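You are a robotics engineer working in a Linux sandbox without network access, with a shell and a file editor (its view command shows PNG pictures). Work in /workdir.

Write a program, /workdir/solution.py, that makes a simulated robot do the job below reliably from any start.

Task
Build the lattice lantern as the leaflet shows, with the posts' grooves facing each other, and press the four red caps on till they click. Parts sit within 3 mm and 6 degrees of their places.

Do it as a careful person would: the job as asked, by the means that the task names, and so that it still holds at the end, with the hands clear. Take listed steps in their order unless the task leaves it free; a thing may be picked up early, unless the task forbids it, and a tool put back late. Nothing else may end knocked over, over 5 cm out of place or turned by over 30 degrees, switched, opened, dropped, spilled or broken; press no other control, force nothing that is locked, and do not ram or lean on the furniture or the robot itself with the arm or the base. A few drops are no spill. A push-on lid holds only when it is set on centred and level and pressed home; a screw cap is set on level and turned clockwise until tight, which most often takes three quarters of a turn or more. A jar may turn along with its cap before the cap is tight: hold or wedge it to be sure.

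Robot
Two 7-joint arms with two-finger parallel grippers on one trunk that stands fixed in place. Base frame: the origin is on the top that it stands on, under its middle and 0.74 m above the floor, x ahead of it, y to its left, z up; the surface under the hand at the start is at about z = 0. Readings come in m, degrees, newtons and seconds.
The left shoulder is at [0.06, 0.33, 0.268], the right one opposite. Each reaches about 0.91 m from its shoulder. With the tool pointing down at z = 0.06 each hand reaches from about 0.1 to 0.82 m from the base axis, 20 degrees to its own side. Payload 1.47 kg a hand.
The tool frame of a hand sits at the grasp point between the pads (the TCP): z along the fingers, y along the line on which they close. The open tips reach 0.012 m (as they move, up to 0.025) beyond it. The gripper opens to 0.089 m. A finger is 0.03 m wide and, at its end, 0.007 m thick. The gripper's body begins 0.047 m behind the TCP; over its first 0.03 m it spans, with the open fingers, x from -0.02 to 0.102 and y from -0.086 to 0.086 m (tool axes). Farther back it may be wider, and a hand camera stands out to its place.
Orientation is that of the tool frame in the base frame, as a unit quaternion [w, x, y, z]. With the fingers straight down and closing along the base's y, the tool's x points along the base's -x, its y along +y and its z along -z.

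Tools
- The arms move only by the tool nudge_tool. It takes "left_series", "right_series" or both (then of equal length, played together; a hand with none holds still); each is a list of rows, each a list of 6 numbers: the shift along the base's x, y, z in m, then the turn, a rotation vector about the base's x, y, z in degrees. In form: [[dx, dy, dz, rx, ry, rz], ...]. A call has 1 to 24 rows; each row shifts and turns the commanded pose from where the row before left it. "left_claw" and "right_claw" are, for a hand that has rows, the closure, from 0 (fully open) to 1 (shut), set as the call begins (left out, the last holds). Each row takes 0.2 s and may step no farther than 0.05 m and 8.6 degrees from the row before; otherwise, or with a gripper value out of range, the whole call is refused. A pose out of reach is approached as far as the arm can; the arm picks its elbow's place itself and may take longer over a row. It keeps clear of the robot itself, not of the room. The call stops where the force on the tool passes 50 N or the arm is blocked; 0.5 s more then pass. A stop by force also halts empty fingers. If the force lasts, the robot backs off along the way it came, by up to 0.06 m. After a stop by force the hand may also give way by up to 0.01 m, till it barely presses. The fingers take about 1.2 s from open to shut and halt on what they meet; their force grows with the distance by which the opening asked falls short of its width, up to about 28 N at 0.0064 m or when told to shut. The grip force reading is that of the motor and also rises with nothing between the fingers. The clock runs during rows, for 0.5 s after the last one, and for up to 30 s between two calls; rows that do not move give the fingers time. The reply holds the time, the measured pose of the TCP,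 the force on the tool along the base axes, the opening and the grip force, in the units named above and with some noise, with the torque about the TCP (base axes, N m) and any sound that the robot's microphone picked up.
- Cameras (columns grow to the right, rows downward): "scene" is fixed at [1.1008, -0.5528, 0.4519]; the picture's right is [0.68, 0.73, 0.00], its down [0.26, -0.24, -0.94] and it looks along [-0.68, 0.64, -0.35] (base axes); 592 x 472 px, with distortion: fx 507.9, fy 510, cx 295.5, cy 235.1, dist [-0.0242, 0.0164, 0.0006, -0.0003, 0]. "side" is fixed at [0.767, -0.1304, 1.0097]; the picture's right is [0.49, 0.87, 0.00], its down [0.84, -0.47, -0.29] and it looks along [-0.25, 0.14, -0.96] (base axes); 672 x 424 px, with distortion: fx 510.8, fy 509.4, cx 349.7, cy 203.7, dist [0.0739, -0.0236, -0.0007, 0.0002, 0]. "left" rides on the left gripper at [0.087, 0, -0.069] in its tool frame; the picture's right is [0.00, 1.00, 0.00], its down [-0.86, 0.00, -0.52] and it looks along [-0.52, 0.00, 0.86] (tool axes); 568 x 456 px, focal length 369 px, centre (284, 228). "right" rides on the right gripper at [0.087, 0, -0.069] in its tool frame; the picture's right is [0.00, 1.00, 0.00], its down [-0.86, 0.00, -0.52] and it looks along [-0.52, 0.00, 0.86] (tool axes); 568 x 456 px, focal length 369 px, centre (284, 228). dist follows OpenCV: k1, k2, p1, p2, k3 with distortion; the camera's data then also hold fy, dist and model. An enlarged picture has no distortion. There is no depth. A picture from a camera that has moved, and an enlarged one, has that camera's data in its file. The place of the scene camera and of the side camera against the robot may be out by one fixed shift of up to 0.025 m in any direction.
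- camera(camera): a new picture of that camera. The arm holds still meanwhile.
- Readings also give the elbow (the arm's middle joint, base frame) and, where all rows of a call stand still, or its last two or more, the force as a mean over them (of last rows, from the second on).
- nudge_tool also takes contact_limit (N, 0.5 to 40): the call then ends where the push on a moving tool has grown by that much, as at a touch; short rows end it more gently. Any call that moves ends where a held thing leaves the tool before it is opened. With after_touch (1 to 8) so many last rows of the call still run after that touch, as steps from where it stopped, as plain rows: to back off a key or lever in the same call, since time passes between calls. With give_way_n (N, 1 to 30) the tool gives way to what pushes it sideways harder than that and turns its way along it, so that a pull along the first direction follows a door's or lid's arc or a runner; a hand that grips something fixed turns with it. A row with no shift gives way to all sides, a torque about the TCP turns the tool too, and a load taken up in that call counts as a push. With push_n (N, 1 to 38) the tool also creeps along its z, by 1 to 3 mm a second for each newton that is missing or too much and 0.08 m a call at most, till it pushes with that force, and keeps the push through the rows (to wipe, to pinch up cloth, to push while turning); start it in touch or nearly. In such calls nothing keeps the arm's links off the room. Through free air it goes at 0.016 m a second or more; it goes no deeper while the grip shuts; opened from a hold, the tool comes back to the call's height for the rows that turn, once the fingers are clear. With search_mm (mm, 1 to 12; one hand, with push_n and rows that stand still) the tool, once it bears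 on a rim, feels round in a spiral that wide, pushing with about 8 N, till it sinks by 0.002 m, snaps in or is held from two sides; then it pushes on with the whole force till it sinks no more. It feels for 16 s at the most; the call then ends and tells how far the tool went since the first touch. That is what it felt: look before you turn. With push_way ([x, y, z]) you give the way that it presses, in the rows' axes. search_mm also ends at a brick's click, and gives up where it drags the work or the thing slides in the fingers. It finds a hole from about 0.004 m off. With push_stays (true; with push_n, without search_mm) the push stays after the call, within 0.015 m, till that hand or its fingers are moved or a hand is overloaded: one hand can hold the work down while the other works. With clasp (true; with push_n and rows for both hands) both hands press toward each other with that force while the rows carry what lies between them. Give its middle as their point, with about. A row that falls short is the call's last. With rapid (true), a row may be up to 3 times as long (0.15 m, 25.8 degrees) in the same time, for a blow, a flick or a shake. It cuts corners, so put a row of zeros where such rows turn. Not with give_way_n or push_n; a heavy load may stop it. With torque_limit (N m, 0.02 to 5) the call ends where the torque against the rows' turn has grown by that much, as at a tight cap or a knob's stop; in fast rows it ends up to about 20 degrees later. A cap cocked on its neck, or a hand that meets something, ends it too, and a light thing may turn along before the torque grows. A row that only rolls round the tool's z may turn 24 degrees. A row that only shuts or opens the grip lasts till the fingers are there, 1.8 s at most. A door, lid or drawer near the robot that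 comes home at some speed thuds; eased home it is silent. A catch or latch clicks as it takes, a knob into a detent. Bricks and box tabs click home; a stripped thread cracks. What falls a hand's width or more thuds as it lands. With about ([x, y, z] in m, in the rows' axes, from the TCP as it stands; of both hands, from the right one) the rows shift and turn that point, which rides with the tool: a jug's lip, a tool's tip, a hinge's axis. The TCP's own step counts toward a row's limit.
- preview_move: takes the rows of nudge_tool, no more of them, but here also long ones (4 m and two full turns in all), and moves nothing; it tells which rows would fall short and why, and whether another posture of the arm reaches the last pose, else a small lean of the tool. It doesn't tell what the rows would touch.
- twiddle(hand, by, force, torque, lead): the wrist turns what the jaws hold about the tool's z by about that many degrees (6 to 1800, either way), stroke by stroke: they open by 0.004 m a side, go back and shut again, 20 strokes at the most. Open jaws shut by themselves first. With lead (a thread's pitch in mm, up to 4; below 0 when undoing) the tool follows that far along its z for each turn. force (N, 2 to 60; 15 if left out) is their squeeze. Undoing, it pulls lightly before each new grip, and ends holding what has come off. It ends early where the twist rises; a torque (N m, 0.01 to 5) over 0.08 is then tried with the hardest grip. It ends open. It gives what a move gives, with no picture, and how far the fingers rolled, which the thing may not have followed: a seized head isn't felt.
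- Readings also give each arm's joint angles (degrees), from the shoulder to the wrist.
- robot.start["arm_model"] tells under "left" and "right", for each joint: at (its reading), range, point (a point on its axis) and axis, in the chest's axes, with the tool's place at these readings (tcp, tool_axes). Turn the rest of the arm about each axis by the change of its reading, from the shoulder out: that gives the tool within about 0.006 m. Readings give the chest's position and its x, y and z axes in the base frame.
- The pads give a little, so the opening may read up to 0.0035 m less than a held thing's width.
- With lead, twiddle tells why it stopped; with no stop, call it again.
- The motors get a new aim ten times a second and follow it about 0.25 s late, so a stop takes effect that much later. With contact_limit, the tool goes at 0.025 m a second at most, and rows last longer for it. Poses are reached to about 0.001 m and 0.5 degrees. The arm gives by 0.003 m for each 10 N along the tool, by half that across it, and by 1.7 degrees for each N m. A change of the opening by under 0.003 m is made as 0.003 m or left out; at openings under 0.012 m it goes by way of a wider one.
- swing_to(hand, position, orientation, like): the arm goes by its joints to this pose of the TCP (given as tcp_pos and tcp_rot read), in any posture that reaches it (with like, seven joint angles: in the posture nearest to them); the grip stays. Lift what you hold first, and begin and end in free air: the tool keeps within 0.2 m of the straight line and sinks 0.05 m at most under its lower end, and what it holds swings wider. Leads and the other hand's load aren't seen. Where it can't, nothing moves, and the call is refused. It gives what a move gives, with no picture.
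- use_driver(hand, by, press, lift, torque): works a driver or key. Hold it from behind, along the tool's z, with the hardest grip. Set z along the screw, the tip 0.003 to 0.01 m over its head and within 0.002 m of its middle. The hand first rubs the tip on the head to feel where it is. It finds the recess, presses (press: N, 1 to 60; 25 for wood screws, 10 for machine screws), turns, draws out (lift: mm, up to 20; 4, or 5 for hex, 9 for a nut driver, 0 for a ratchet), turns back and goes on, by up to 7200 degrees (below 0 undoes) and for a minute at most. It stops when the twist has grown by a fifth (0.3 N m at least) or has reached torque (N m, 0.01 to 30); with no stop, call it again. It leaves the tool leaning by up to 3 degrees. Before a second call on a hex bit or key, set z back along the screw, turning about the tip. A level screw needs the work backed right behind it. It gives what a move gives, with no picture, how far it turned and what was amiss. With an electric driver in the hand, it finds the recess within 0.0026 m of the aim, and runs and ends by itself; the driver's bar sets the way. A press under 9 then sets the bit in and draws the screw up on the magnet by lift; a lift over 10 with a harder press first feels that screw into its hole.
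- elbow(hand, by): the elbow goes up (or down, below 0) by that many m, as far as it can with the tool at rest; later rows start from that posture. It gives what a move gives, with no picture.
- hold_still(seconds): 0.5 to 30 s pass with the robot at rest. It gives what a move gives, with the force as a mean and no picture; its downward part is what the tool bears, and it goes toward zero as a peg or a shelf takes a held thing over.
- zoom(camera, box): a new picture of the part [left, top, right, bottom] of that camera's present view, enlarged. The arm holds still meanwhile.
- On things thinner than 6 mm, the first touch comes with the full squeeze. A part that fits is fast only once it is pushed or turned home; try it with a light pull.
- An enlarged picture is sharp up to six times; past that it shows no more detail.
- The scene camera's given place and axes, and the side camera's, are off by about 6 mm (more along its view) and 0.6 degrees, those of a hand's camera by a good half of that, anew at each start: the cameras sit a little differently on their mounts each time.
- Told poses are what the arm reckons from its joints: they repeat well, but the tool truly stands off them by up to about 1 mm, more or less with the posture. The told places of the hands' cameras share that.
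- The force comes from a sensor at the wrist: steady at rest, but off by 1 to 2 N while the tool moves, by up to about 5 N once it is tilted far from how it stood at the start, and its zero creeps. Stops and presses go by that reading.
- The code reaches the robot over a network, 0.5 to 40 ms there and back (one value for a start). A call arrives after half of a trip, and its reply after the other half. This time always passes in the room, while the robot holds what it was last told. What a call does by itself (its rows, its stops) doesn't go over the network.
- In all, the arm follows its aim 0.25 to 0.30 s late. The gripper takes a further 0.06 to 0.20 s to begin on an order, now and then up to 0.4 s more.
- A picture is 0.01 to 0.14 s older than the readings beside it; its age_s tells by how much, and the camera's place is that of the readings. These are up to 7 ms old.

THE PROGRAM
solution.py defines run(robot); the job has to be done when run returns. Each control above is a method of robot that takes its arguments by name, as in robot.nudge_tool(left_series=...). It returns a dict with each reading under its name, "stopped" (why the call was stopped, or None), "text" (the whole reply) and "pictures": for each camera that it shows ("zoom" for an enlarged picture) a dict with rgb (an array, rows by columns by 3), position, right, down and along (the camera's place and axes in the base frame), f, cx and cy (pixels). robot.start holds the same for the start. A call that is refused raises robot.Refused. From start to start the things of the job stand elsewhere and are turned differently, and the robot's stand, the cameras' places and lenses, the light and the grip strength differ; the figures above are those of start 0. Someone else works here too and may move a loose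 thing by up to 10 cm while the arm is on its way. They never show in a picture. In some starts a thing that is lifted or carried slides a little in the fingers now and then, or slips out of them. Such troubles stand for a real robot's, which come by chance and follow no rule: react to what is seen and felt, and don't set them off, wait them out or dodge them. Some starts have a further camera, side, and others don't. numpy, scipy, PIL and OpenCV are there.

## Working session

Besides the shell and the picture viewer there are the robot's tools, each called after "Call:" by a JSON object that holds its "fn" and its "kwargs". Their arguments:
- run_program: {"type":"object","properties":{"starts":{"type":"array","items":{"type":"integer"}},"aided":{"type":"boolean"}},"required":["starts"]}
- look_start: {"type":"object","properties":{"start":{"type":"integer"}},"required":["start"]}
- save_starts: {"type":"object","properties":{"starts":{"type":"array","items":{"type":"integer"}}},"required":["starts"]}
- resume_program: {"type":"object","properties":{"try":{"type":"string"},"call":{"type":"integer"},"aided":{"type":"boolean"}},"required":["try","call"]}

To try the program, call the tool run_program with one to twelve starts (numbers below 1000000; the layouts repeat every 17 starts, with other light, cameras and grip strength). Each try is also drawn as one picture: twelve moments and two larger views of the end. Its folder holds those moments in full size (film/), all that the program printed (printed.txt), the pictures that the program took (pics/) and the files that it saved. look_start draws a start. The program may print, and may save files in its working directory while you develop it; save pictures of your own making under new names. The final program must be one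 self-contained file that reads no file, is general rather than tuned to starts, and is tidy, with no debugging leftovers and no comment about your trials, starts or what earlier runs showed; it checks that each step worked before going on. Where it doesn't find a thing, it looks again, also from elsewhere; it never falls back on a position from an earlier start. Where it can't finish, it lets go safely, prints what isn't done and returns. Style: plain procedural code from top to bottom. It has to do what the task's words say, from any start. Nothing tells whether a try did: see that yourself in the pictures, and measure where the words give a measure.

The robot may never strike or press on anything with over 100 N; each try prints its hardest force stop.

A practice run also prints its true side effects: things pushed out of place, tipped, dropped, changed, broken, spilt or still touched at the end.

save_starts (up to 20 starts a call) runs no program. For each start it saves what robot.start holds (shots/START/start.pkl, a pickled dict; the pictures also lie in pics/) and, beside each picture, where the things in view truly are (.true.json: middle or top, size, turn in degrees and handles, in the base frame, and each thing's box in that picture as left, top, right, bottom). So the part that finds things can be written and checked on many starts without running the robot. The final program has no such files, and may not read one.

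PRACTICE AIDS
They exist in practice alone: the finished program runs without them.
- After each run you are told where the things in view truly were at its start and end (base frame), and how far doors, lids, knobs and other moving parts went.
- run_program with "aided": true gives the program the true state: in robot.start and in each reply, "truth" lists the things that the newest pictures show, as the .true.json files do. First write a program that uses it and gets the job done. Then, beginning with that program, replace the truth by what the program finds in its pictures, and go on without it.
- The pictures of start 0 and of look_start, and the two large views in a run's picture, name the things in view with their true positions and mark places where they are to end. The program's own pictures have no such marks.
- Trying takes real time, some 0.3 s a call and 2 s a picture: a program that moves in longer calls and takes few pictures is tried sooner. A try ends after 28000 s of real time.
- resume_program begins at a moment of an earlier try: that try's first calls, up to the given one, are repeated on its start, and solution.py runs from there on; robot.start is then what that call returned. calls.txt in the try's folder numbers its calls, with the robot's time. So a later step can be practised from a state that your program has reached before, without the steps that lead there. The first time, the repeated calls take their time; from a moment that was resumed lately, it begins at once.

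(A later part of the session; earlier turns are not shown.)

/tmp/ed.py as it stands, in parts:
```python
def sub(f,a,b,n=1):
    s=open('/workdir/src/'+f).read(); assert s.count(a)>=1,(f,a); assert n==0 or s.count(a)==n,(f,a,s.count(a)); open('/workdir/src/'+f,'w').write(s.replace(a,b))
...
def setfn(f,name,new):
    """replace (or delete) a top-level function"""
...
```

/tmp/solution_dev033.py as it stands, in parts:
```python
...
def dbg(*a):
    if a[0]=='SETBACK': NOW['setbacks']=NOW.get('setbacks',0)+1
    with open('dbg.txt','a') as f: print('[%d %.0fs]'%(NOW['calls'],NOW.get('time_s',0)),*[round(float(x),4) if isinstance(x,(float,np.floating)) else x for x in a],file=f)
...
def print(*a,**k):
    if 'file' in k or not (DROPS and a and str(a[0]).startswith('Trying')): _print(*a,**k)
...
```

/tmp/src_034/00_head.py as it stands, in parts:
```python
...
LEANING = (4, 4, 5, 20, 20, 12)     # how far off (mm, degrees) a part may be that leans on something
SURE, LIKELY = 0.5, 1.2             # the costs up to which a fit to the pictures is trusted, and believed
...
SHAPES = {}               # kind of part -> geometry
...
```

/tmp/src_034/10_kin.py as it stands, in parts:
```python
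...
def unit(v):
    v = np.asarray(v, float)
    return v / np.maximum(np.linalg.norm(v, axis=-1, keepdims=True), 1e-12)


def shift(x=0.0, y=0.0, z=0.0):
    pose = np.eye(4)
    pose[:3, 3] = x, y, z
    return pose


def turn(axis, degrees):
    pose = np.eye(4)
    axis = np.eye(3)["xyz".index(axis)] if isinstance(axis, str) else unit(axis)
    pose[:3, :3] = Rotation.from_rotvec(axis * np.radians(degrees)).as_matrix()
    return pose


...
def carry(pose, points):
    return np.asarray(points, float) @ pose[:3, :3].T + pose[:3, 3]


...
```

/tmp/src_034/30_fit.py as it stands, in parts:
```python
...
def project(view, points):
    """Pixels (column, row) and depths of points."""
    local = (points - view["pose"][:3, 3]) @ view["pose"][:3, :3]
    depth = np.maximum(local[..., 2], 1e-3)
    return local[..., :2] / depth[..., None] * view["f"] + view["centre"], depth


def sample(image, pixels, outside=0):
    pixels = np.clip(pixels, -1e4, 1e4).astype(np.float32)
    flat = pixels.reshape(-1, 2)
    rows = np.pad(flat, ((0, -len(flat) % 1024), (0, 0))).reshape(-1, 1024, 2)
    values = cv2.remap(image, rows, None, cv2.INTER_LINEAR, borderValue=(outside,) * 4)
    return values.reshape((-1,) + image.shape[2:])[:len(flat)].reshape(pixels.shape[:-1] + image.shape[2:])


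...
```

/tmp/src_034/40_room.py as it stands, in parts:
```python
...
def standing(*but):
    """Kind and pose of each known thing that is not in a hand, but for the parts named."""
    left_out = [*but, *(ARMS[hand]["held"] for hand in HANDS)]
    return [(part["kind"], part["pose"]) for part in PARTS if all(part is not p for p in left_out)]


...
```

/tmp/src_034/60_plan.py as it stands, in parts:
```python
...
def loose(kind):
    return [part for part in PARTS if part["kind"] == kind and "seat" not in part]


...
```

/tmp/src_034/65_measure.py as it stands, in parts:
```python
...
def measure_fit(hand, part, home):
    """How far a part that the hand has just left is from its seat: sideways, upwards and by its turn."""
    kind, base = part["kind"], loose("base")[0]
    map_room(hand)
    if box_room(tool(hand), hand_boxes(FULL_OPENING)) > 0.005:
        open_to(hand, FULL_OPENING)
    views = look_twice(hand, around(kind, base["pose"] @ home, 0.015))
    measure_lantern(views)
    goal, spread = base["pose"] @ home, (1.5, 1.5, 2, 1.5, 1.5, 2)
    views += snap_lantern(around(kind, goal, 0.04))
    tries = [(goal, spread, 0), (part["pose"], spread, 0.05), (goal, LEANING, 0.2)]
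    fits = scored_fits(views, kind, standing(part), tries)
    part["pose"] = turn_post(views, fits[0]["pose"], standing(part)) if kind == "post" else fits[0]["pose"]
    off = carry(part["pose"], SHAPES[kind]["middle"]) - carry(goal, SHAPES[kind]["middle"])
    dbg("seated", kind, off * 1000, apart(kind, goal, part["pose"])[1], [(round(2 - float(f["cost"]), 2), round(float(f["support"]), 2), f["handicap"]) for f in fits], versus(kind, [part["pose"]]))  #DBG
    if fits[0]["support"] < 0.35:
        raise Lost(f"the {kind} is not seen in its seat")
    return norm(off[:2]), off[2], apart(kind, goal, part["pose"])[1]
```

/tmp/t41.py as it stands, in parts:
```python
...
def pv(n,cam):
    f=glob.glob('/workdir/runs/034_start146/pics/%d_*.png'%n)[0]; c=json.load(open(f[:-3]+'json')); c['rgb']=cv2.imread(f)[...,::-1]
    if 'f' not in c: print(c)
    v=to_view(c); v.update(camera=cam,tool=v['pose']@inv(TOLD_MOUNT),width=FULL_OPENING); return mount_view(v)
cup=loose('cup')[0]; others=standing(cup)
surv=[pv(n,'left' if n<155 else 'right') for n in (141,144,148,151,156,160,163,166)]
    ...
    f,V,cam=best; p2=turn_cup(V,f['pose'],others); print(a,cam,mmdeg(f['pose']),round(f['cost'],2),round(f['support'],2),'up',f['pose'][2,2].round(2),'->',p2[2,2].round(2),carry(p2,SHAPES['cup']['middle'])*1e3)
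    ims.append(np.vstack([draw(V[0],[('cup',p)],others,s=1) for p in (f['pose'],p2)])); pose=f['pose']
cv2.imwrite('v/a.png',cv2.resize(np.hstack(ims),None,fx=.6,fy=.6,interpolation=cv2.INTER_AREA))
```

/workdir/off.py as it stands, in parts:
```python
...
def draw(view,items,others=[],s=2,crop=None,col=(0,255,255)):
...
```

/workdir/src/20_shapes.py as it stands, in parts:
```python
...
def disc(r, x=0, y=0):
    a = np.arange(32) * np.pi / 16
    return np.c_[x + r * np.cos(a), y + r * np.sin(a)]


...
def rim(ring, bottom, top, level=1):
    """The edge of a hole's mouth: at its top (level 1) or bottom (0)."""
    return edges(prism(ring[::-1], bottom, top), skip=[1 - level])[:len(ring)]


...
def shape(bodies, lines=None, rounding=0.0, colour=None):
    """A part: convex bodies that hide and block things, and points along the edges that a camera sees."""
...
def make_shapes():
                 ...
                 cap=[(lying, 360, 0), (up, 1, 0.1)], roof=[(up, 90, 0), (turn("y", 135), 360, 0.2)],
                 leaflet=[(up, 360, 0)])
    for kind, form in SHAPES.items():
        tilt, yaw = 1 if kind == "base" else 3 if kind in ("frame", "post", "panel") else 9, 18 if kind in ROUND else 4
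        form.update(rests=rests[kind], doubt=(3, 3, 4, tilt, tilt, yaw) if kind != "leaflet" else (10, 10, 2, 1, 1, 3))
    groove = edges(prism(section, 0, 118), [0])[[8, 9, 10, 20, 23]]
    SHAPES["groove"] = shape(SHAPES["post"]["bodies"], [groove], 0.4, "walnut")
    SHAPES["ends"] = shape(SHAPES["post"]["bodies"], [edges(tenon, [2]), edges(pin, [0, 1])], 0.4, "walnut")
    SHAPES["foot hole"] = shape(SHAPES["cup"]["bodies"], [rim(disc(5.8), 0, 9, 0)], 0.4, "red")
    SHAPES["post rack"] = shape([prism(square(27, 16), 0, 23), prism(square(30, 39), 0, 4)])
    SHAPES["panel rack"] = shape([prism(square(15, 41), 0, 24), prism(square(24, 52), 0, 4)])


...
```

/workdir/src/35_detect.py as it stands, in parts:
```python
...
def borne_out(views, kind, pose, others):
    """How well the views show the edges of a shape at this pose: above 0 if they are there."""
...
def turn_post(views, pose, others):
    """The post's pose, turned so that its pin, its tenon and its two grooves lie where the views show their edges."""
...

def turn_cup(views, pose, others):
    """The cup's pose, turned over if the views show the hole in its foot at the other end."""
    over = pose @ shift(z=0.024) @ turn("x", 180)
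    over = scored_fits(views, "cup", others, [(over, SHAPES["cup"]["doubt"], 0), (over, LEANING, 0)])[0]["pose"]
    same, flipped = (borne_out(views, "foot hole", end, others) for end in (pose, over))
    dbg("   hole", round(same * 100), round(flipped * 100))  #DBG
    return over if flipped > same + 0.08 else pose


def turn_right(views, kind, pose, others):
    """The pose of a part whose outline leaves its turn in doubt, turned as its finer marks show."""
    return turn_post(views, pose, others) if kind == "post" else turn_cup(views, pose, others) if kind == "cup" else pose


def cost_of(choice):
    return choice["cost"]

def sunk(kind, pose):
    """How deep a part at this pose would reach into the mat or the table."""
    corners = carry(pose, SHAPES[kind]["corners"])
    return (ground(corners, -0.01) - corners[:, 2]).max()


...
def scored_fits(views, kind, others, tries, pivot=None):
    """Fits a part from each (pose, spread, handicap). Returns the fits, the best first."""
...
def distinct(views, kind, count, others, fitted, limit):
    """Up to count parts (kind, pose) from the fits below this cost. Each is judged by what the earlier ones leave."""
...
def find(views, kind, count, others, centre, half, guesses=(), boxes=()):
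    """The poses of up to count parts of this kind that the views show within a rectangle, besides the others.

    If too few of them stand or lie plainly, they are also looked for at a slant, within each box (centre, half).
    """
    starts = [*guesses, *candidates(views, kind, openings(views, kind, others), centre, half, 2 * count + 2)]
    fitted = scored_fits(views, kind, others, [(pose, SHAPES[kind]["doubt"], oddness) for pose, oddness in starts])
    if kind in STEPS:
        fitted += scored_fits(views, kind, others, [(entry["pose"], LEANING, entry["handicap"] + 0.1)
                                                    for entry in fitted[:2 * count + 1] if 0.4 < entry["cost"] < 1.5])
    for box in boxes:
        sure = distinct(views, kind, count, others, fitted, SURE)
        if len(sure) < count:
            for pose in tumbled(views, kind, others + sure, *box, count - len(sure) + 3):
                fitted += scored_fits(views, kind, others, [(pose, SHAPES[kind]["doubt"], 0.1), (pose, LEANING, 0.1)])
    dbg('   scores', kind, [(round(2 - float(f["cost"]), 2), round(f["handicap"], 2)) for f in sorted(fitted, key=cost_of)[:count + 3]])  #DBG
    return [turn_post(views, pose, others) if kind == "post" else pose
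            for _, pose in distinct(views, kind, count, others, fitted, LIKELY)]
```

View /workdir/v/a.png

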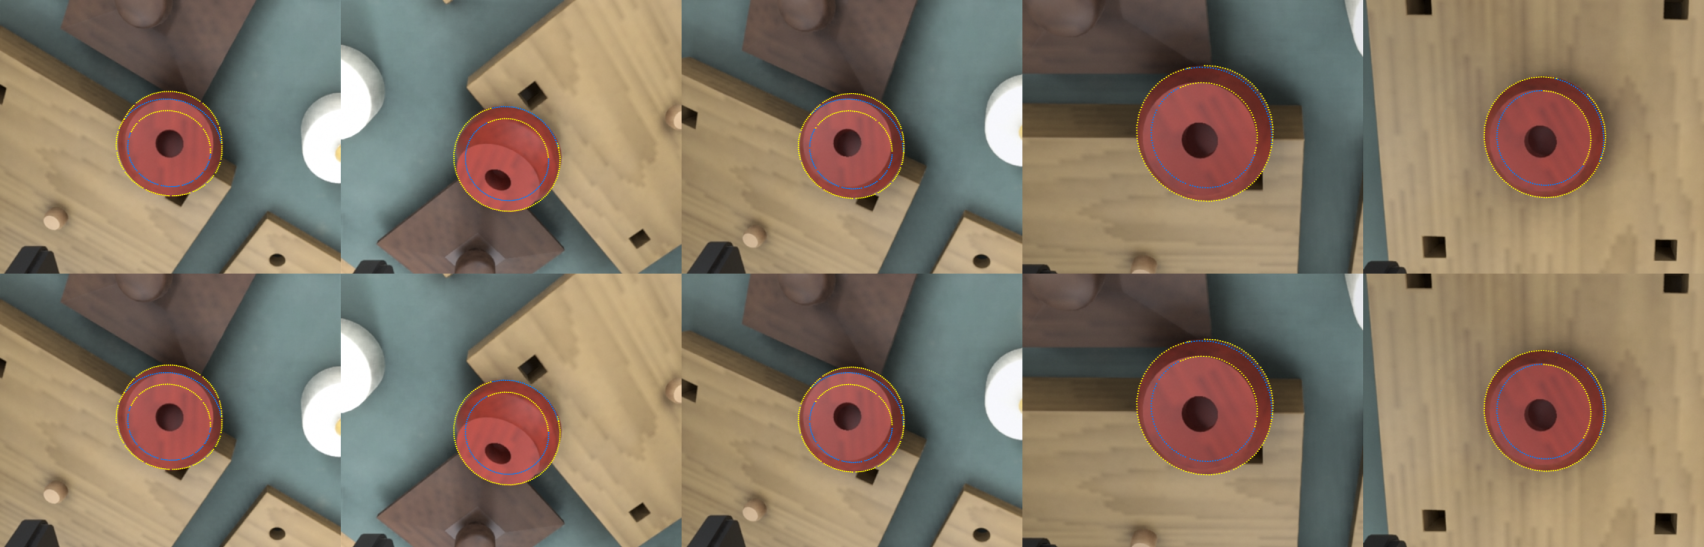

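```bash
cd /workdir && cat >> /tmp/t41.py <<'E'
print('----')
ims=[]
pose=cup['pose']
for a,b,cam in ((172,175,'right'),(181,184,'right'),(190,193,'left'),(198,201,'left'),(241,244,'left')):
    if a==241: pose=loose('base')[0]['pose']@shift(z=0.026)
    V=[pv(a,cam),pv(b,cam)]
    pose=scored_fits(V,'cup',others,[(pose,SHAPES['cup']['doubt'],0),(pose,LEANING,0.1)])[0]['pose']
    row=[]
    for dz in (0.024,0.036):
        over=pose@shift(z=dz)@turn('x',180)
        F=scored_fits(V,'cup',others,[(over,SHAPES['cup']['doubt'],0),(over,LEANING,0)]); f=F[0]
        print(a,dz,[(round(g['cost'],2),round(g['support'],2),round(borne_out(V,'foot hole',g['pose'],others),2)) for g in F],carry(f['pose'],SHAPES['cup']['middle'])*1e3,f['pose'][:3,2])
        row.append(draw(V[0],[('cup',f['pose'])],others,s=1))
    ims.append(np.vstack(row))
cv2.imwrite('v/a.png',cv2.resize(np.hstack(ims),None,fx=.6,fy=.6,interpolation=cv2.INTER_AREA))
E
python /tmp/t41.py | sed -n '/----/,$p'
```

```text
----
172 0.024 [(np.float64(0.25), np.float64(0.78), np.float32(0.04)), (np.float64(0.33), np.float64(0.71), np.float32(-0.24))] [509.37 -15.14  45.73] [-0.45  0.03 -0.89]
172 0.036 [(np.float64(0.3), np.float64(0.74), np.float32(-0.24)), (np.float64(0.3), np.float64(0.74), np.float32(-0.24))] [507.15 -16.15  46.47] [-0.05  0.2  -0.98]
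181 0.024 [(np.float64(0.54), np.float64(0.51), np.float32(-0.2)), (np.float64(0.56), np.float64(0.49), np.float32(-0.21))] [509.88 -22.85  46.35] [-0.16  0.05 -0.99]
181 0.036 [(np.float64(0.51), np.float64(0.53), np.float32(-0.21)), (np.float64(0.52), np.float64(0.52), np.float32(-0.22))] [508.34 -23.43  46.8 ] [ 0.03  0.14 -0.99]
190 0.024 [(np.float64(0.35), np.float64(0.69), np.float32(-0.25)), (np.float64(0.35), np.float64(0.68), np.float32(-0.25))] [508.59 -19.53  46.93] [-0.06  0.23 -0.97]
190 0.036 [(np.float64(0.34), np.float64(0.7), np.float32(-0.24)), (np.float64(0.36), np.float64(0.67), np.float32(-0.24))] [508.76 -19.72  46.95] [-0.08  0.25 -0.96]
198 0.024 [(np.float64(0.31), np.float64(0.72), np.float32(0.0)), (np.float64(0.32), np.float64(0.71), np.float32(-0.0))] [510.97 -18.87  45.44] [-0.47 -0.01 -0.88]
198 0.036 [(np.float64(0.31), np.float64(0.72), np.float32(0.01)), (np.float64(0.31), np.float64(0.71), np.float32(-0.0))] [510.98 -18.86  45.46] [-0.47 -0.01 -0.88]
241 0.024 [(np.float64(0.33), np.float64(0.7), np.float32(-0.01)), (np.float64(0.36), np.float64(0.68), np.float32(-0.01))] [424.79  19.48  47.62] [-0.02 -0.03 -1.  ]
241 0.036 [(np.float64(0.31), np.float64(0.73), np.float32(0.01)), (np.float64(0.31), np.float64(0.73), np.float32(0.01))] [424.52  19.41  47.85] [ 0.03 -0.01 -1.  ]
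```

View /workdir/v/a.png

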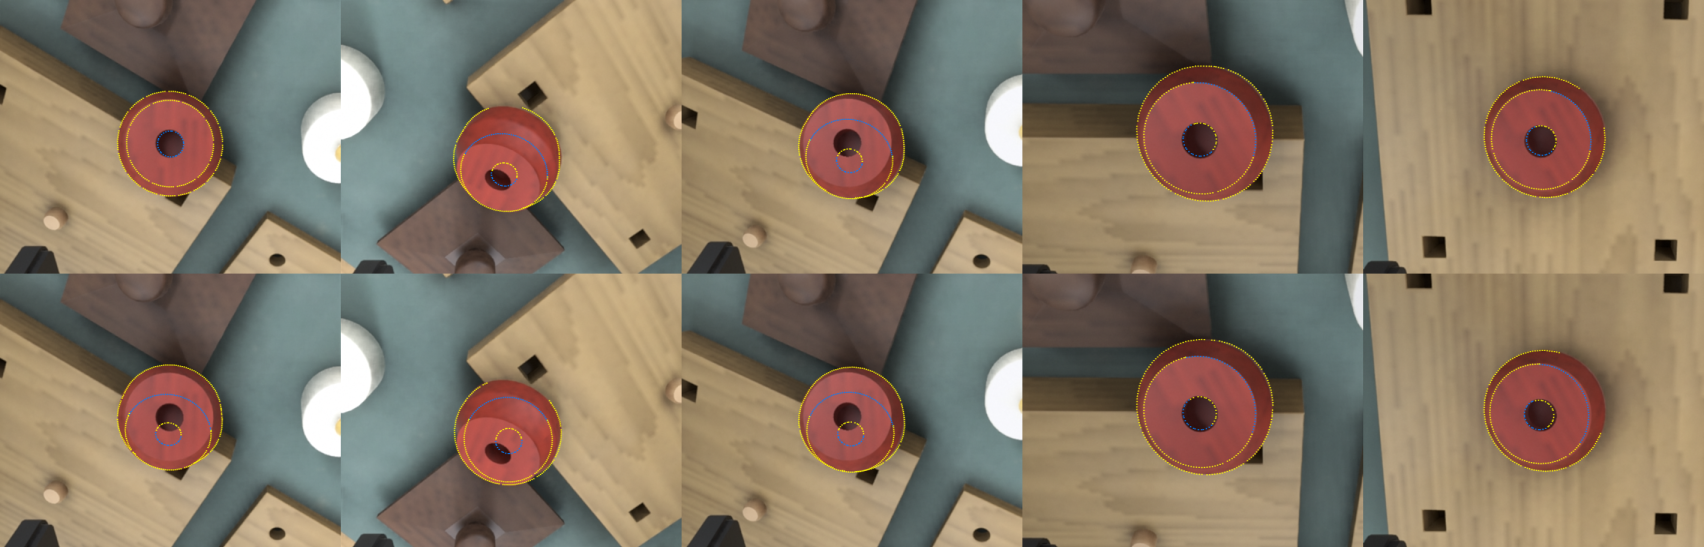

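```bash
cd /workdir && python - <<'E'
exec(open('/tmp/ed.py').read())
sub('20_shapes.py','''    SHAPES["foot hole"] = shape(SHAPES["cup"]["bodies"], [rim(disc(5.8), 0, 9, 0)], 0.4, "red")
''','')
setfn('35_detect.py','turn_cup','''
def hole_seen(views, pose):
    """How well the views that face a cup's foot show the dark hole in it: from -0.2 (not at all) to 0.4."""
    points, scores = carry(pose, np.r_[disc(0.0025)[::8], disc(0.01)[::4]] @ np.eye(2, 3)), []
    for view in views:
        pixels = project(view, points)[0]
        if unit(pose[:3, 3] - view["pose"][:3, 3]) @ pose[:3, 2] > 0.4 and sample(view["clear"], pixels).min() > 0.99:
            light = np.log(sample(view["image"], pixels).sum(axis=1) + 10)
            scores.append(np.clip(light[4:].min() - light[:4].mean(), 0, 0.6) - 0.2)
    return np.mean(scores or [0])


def turn_cup(views, pose, others):
    """The cup's pose, turned over if the views show the hole in its foot at the other end."""
    tilts = [np.eye(4)] + [turn("z", yaw) @ turn("x", 25) for yaw in range(0, 360, 60)]
    poses = [pose] + [pose @ shift(z=0.021) @ tilt @ shift(z=0.012) @ turn("x", 180) for tilt in tilts]
    fits = scored_fits(views, "cup", others, [(start, SHAPES["cup"]["doubt"], 0) for start in poses])
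    best = min(fits, key=lambda entry: entry["cost"] - hole_seen(views, entry["pose"]))["pose"]
    dbg("   hole", [(round(float(f["cost"]), 2), round(float(hole_seen(views, f["pose"])), 2), int(f["pose"][:3, 2] @ pose[:3, 2] < 0)) for f in fits])  #DBG
    return best if best[:3, 2] @ pose[:3, 2] < 0 else pose
''')
setfn('35_detect.py','turn_right','''
def turn_right(views, kind, pose, others):
    """The pose of a part, turned as its finer marks show where its outline leaves that in doubt."""
    if kind == "post":
        return turn_post(views, pose, others)
    return turn_cup(views, pose, others) if kind == "cup" else pose
''')
sub('35_detect.py','''    return [turn_post(views, pose, others) if kind == "post" else pose
            for _, pose in distinct(views, kind, count, others, fitted, LIKELY)]''','''    poses = [turn_right(views, kind, pose, others) for _, pose in distinct(views, kind, count, others, fitted, LIKELY)]
    return [shift(z=max(sunk(kind, pose), 0)) @ pose for pose in poses]''')
sub('65_measure.py','''turn_post(views, fits[0]["pose"], standing(part)) if kind == "post" else fits[0]["pose"]''','''turn_right(views, kind, fits[0]["pose"], standing(part))''')
E
python - <<'E'
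s=open('/tmp/t41.py').read(); open('/tmp/t41.py','w').write(s[:s.index("print('----')")].replace("pose=f['pose']\n","pose=f['pose']\n").replace("cup=loose('cup')[0]; others","_t=turn_right; turn_right=lambda v,k,p,o:p; cup=loose('cup')[0]; others"))
E
python /tmp/t41.py | cut -c1-250
```

```text
   scores cup [(1.51, 0), (1.43, 0.1), (1.22, 0.1), (1.18, 0.2)]
stock cup 1 of 1 (507.7 -15.9 25.6|10.02 -5.22 4.15)
   hole [(0.37, 0.4, 1), (0.42, -0.2, 1), (0.44, -0.2, 1), (0.46, 0.0, 0), (0.47, -0.2, 1), (0.47, -0.2, 1), (0.47, -0.2, 1), (0.54, -0.2, 1)]
survey (507.7 -15.9 25.6|10.02 -5.22 4.15) 0.9806220126177695 -> -0.9075780453725932
   hole [(0.31, -0.2, 1), (0.31, -0.2, 1), (0.32, 0.4, 1), (0.35, -0.2, 1), (0.36, -0.2, 1), (0.39, -0.2, 1), (0.43, -0.2, 1), (0.47, 0.0, 0)]
172 right (506.2 -12.3 25.9|9.36 4.12 2.23) 0.48 0.57 up 0.98 -> -0.89 [509.28 -14.84  45.48]
   hole [(0.17, 0.4, 1), (0.44, 0.0, 0), (0.45, -0.2, 1), (0.47, -0.2, 1), (0.5, -0.2, 1), (0.51, -0.2, 1), (0.51, -0.2, 1), (0.52, -0.2, 1)]
181 right (508.7 -18.3 23.8|14.69 -0.24 0.76) 0.43 0.61 up 0.97 -> -0.9 [510.91 -22.79  46.03]
   hole [(0.29, 0.4, 1), (0.35, -0.2, 1), (0.36, -0.2, 1), (0.37, -0.2, 1), (0.37, -0.2, 1), (0.38, -0.2, 1), (0.38, 0.0, 0), (0.39, -0.2, 1)]
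190 left (506.9 -14.9 24.5|10.78 4.82 -1.57) 0.4 0.63 up 0.98 -> -0.91 [510.46 -18.12  45.68]
   hole [(0.2, 0.0, 0), (0.31, 0.4, 1), (0.38, -0.2, 1), (0.38, -0.2, 1), (0.39, -0.2, 1), (0.42, -0.2, 1), (0.42, -0.2, 1), (0.44, -0.2, 1)]
198 left (500.8 -19.1 24.7|-0.08 25.33 3.20) 0.21 0.82 up 0.9 -> -0.88 [510.97 -18.89  45.44]
   hole [(0.14, 0.0, 0), (0.31, 0.4, 1), (0.4, -0.2, 1), (0.41, -0.2, 1), (0.42, -0.2, 1), (0.44, -0.2, 1), (0.45, -0.2, 1), (0.45, -0.2, 1)]
241 left (425.3 19.4 24.6|0.03 -2.09 0.46) 0.14 0.89 up 1.0 -> -1.0 [424.54  19.43  47.82]
```

View /workdir/v/a.png

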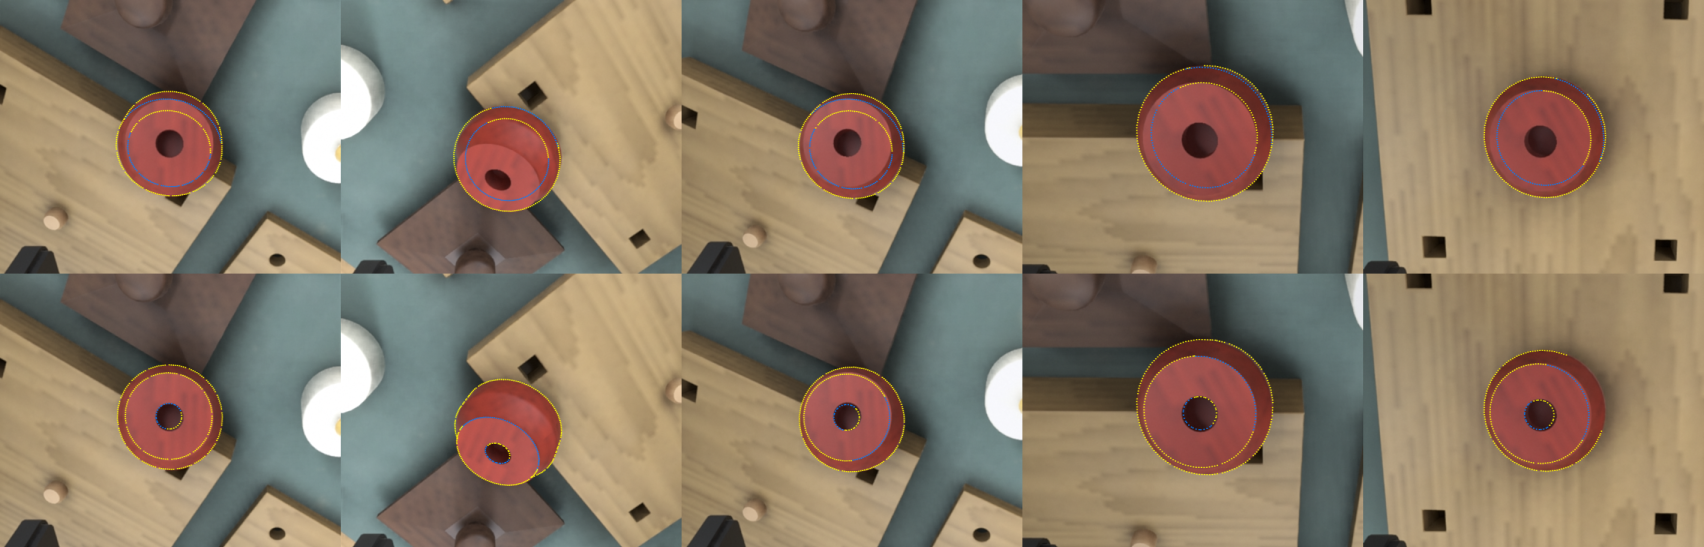

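```bash
cd /workdir && ls && wc -l src/* && cat final.sh build.sh && grep -n "def " src/*.py | awk -F: '{print $1":"$2":"$3}' | head -220
```

```text
__pycache__
build.sh
dev2.py
dev3.py
devlib.py
ends.py
final.sh
logv.py
mont.py
mounts007.pkl
off.py
pics
rect.py
runs
shots
simplan.py
solution.py
src
start0
story.sh
v
    98 src/00_head.py
   133 src/10_kin.py
   161 src/20_shapes.py
   161 src/30_fit.py
   316 src/35_detect.py
   154 src/40_room.py
   137 src/50_move.py
   231 src/55_look.py
   360 src/60_plan.py
   185 src/65_measure.py
   256 src/70_steps.py
   115 src/80_run.py
  2307 total
#!/bin/sh
cd /workdir; cat src/*.py | grep -v '#DBG' | python -c "import sys; sys.stdout.write(sys.stdin.read().rstrip('\n')+'\n')" > solution.py; python -m py_compile solution.py && wc -l solution.py; grep -n 'dbg\|DBG\|mmdeg' solution.py; python -m pyflakes solution.py 2>/dev/null; awk 'length>130' solution.py | wc -l
#!/bin/sh
# ./build.sh ['extra python line']
cd /workdir; cat src/*.py dev3.py > solution.py; echo "${1:-}" >> solution.py; python -m py_compile solution.py && wc -l solution.py
src/10_kin.py:3:def unit(v)
src/10_kin.py:8:def shift(x=0.0, y=0.0, z=0.0)
src/10_kin.py:14:def turn(axis, degrees)
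src/10_kin.py:21:def twist(step)
src/10_kin.py:28:def untwist(pose)
src/10_kin.py:32:def carry(pose, points)
src/10_kin.py:36:def gap(a, b)
src/10_kin.py:42:def heading(pose)
src/10_kin.py:46:def pointing(yaw, pitch=0.0)
src/10_kin.py:53:def chain(arm, joints)
src/10_kin.py:66:def screws(axis, point)
src/10_kin.py:73:def read_arm(start, hand)
src/10_kin.py:92:def first_guess(hand, poses, roll, wrist_side)
src/10_kin.py:105:def solve_arm(hand, poses, guess)
src/20_shapes.py:3:def square(hx, hy=None, x=0, y=0)
src/20_shapes.py:7:def disc(r, x=0, y=0)
src/20_shapes.py:12:def loft(*levels)
src/20_shapes.py:17:def prism(ring, bottom, top)
src/20_shapes.py:21:def lathe(*profile)
src/20_shapes.py:25:def edges(rings, skip=())
src/20_shapes.py:36:def rim(ring, bottom, top, level=1)
src/20_shapes.py:41:def hull(corners)
src/20_shapes.py:46:def skin(rings, spacing)
src/20_shapes.py:58:def border(half, bottom, top)
src/20_shapes.py:64:def shape(bodies, lines=None, rounding=0.0, colour=None)
src/20_shapes.py:82:def make_shapes()
src/20_shapes.py:135:def finger_tip(width)
src/20_shapes.py:140:def hand_boxes(width)
src/20_shapes.py:157:def box_corners(boxes)
src/30_fit.py:3:def project(view, points)
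src/30_fit.py:10:def sample(image, pixels, outside=0)
src/30_fit.py:18:def hidden(eye, points, form, pose, margin)
src/30_fit.py:33:def visible_edges(view, items, others, most=400)
src/30_fit.py:72:def edge_evidence(view, items, others, pivot, reach)
src/30_fit.py:99:def gather_evidence(views, items, others, pivot, reach)
src/30_fit.py:105:def search_step(slopes, strength, spread, offset, rng)
src/30_fit.py:123:def fit(views, items, others, spread, pivot=None)
src/35_detect.py:3:def tones(image, pale=None)
src/35_detect.py:12:def greenish(tone)
src/35_detect.py:16:def mat_tone(images)
src/35_detect.py:22:def likeness(view, colour)
src/35_detect.py:40:def ground(points, margin=0.0)
src/35_detect.py:46:def grid(centre, half, cell)
src/35_detect.py:52:def find_mat(views, near, doubt, yaws)
src/35_detect.py:69:def outside(kind, points)
src/35_detect.py:74:def resting(kind, tilt)
src/35_detect.py:80:def probes(kind, up)
src/35_detect.py:88:def occupancy(views, colour, points, free)
src/35_detect.py:98:def silhouette(view, items)
src/35_detect.py:108:def openings(views, kind, others, height=0.0)
src/35_detect.py:116:def colour_score(views, kind, pose, free)
src/35_detect.py:128:def candidates(views, kind, free, centre, half, most)
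src/35_detect.py:158:def spots_of(views, kind, free, centre, half, most)
src/35_detect.py:170:def tumbled(views, kind, others, centre, half, most)
src/35_detect.py:191:def overlap(a, b)
src/35_detect.py:197:def borne_out(views, kind, pose, others)
src/35_detect.py:207:def turn_post(views, pose, others)
src/35_detect.py:218:def hole_seen(views, pose)
src/35_detect.py:229:def turn_cup(views, pose, others)
src/35_detect.py:239:def turn_right(views, kind, pose, others)
src/35_detect.py:246:def cost_of(choice)
src/35_detect.py:250:def sunk(kind, pose)
src/35_detect.py:256:def scored(views, kind, others, fitted)
src/35_detect.py:268:def scored_fits(views, kind, others, tries, pivot=None)
src/35_detect.py:277:def possible(kind, pose, others)
src/35_detect.py:284:def distinct(views, kind, count, others, fitted, limit)
src/35_detect.py:297:def find(views, kind, count, others, centre, half, guesses=(), boxes=())
src/40_room.py:3:def tool(hand)
src/40_room.py:10:def joints_now(hand)
src/40_room.py:14:def other(hand)
src/40_room.py:18:def standing(*but)
src/40_room.py:24:def arm_balls(hand, joints)
src/40_room.py:30:def map_room(hand, *but, parked=False)
src/40_room.py:45:def arm_room(hand, joints)
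src/40_room.py:59:def distance_to(boxes, points)
src/40_room.py:66:def box_room(pose, boxes)
src/40_room.py:71:def floor_room(pose, boxes)
src/40_room.py:77:def part_boxes(kind)
src/40_room.py:81:def hand_room(hand, pose)
src/40_room.py:90:def postures(hand, *poses)
src/40_room.py:114:def way_clear(hand, start, end)
src/40_room.py:127:def lifted(hand, joints)
src/40_room.py:135:def route(hand, start, end)
src/50_move.py:12:def shunning(hand, pose)
src/50_move.py:21:def call(name, **arguments)
src/50_move.py:30:def nudge(hand, rows, **options)
src/50_move.py:39:def step_to(hand, pose)
src/50_move.py:45:def slide(hand, pose, speed=0.1, **options)
src/50_move.py:52:def glide(hand, pose, speed=0.1)
src/50_move.py:58:def swing(hand, joints, pose, halvings=3)
src/50_move.py:79:def arm_can_slide(hand, pose)
src/50_move.py:85:def can_slide(hand, pose, room=0.006)
src/50_move.py:89:def back_off(hand)
src/50_move.py:100:def travel(hand, pose, joints=None)
src/50_move.py:121:def open_to(hand, width)
src/50_move.py:126:def park(hand)
src/50_move.py:132:def take_turn(hand, *but)
src/55_look.py:3:def to_view(picture)
src/55_look.py:10:def blank_out(view, corners)
src/55_look.py:15:def mount_view(view, margin=0.002)
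src/55_look.py:24:def zoom(camera, lens, points)
src/55_look.py:34:def snap(hand, points=None)
src/55_look.py:52:def snap_scene(points)
src/55_look.py:65:def place_scene_camera()
src/55_look.py:76:def aimed(hand, point, distance, yaw, pitch)
src/55_look.py:82:def go_to(choices, drawbacks)
src/55_look.py:101:def snap_from(choices, drawbacks)
src/55_look.py:107:def survey(variant=0)
src/55_look.py:119:def calibrate(hand, part)
src/55_look.py:129:    def misfit(x)
src/55_look.py:150:def take_stock(views, kinds, wanted=None)
src/55_look.py:183:def first_survey()
src/55_look.py:201:def get_ready(robot)
src/60_plan.py:3:def built()
src/60_plan.py:8:def loose(kind)
src/60_plan.py:12:def free_seats(kind)
src/60_plan.py:21:def squared(kind, pose)
src/60_plan.py:29:def plain_grips(kind)
src/60_plan.py:51:def hooking_grips()
src/60_plan.py:72:def make_grips()
src/60_plan.py:78:def swept_hand(width, back=BACK)
src/60_plan.py:83:def access(hand, poses, *moves)
src/60_plan.py:93:def in_sight(hand, pose, point)
src/60_plan.py:99:def pickings(hand, kind, pose)
src/60_plan.py:127:def placing(hand, hold, width, goals, depth, drop)
src/60_plan.py:147:def seating(hand, kind, hold, width)
src/60_plan.py:163:def transfers(kind, part, pose, known)
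src/60_plan.py:181:def fumbles(part)
src/60_plan.py:186:def at_side(pose)
src/60_plan.py:191:def making_way()
src/60_plan.py:202:def choose(kind)
src/60_plan.py:220:def free_places(kind, rests)
src/60_plan.py:239:def stopover(hand)
src/60_plan.py:248:    def setting(pose, extra=0)
src/60_plan.py:268:def drag_paths(part)
src/60_plan.py:276:    def room(offset)
src/60_plan.py:284:    def walk(start, step, count)
src/60_plan.py:295:def drawing_poses(kind, pose)
src/60_plan.py:305:def pushing_poses(kind, pose, step)
src/60_plan.py:324:def touching(part, start, end)
src/60_plan.py:341:def dragging(part)
src/65_measure.py:3:def look_twice(hand, points)
src/65_measure.py:14:def around(kind, pose, margin)
src/65_measure.py:20:def like(kind, pose, old)
src/65_measure.py:28:def apart(kind, a, b)
src/65_measure.py:34:def home_of(kind, seat, pose)
src/65_measure.py:39:def measure_part(hand, part)
src/65_measure.py:52:def inspect(part)
src/65_measure.py:64:def snap_lantern(points)
src/65_measure.py:76:def measure_hold(hand, below)
src/65_measure.py:99:def anchors(kind, goal)
src/65_measure.py:111:def sight_of(hand, pose, hosts)
src/65_measure.py:121:def measure_lantern(views)
src/65_measure.py:134:def measure_seat(hand, kind, goal)
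src/65_measure.py:166:def measure_fit(hand, part, home)
src/70_steps.py:3:def push_on(hand)
src/70_steps.py:9:def advance(hand, pose, limit, speed=0.025)
src/70_steps.py:16:def withdraw(hand, distance=BACK)
src/70_steps.py:21:def lift(hand, height)
src/70_steps.py:28:def fetch(way)
src/70_steps.py:65:def close_in(hand, part, grab, way)
src/70_steps.py:84:def drag(part, way)
src/70_steps.py:109:def let_go(hand)
src/70_steps.py:119:def feel_in(hand, kind, goal)
src/70_steps.py:138:def push_home(hand, kind, aim, free, rise)
src/70_steps.py:153:def press(part, home)
src/70_steps.py:189:def settle(hand, part, seat, home)
src/70_steps.py:209:def deliver(hand)
src/70_steps.py:239:def lay_down(hand)
src/80_run.py:3:def holder()
src/80_run.py:16:def to_do()
src/80_run.py:21:def knocked_out(views, part)
src/80_run.py:29:def look_again(variant)
src/80_run.py:48:def work_on(kind)
src/80_run.py:76:def build()
src/80_run.py:93:def stand_clear()
src/80_run.py:106:def run(robot)
```

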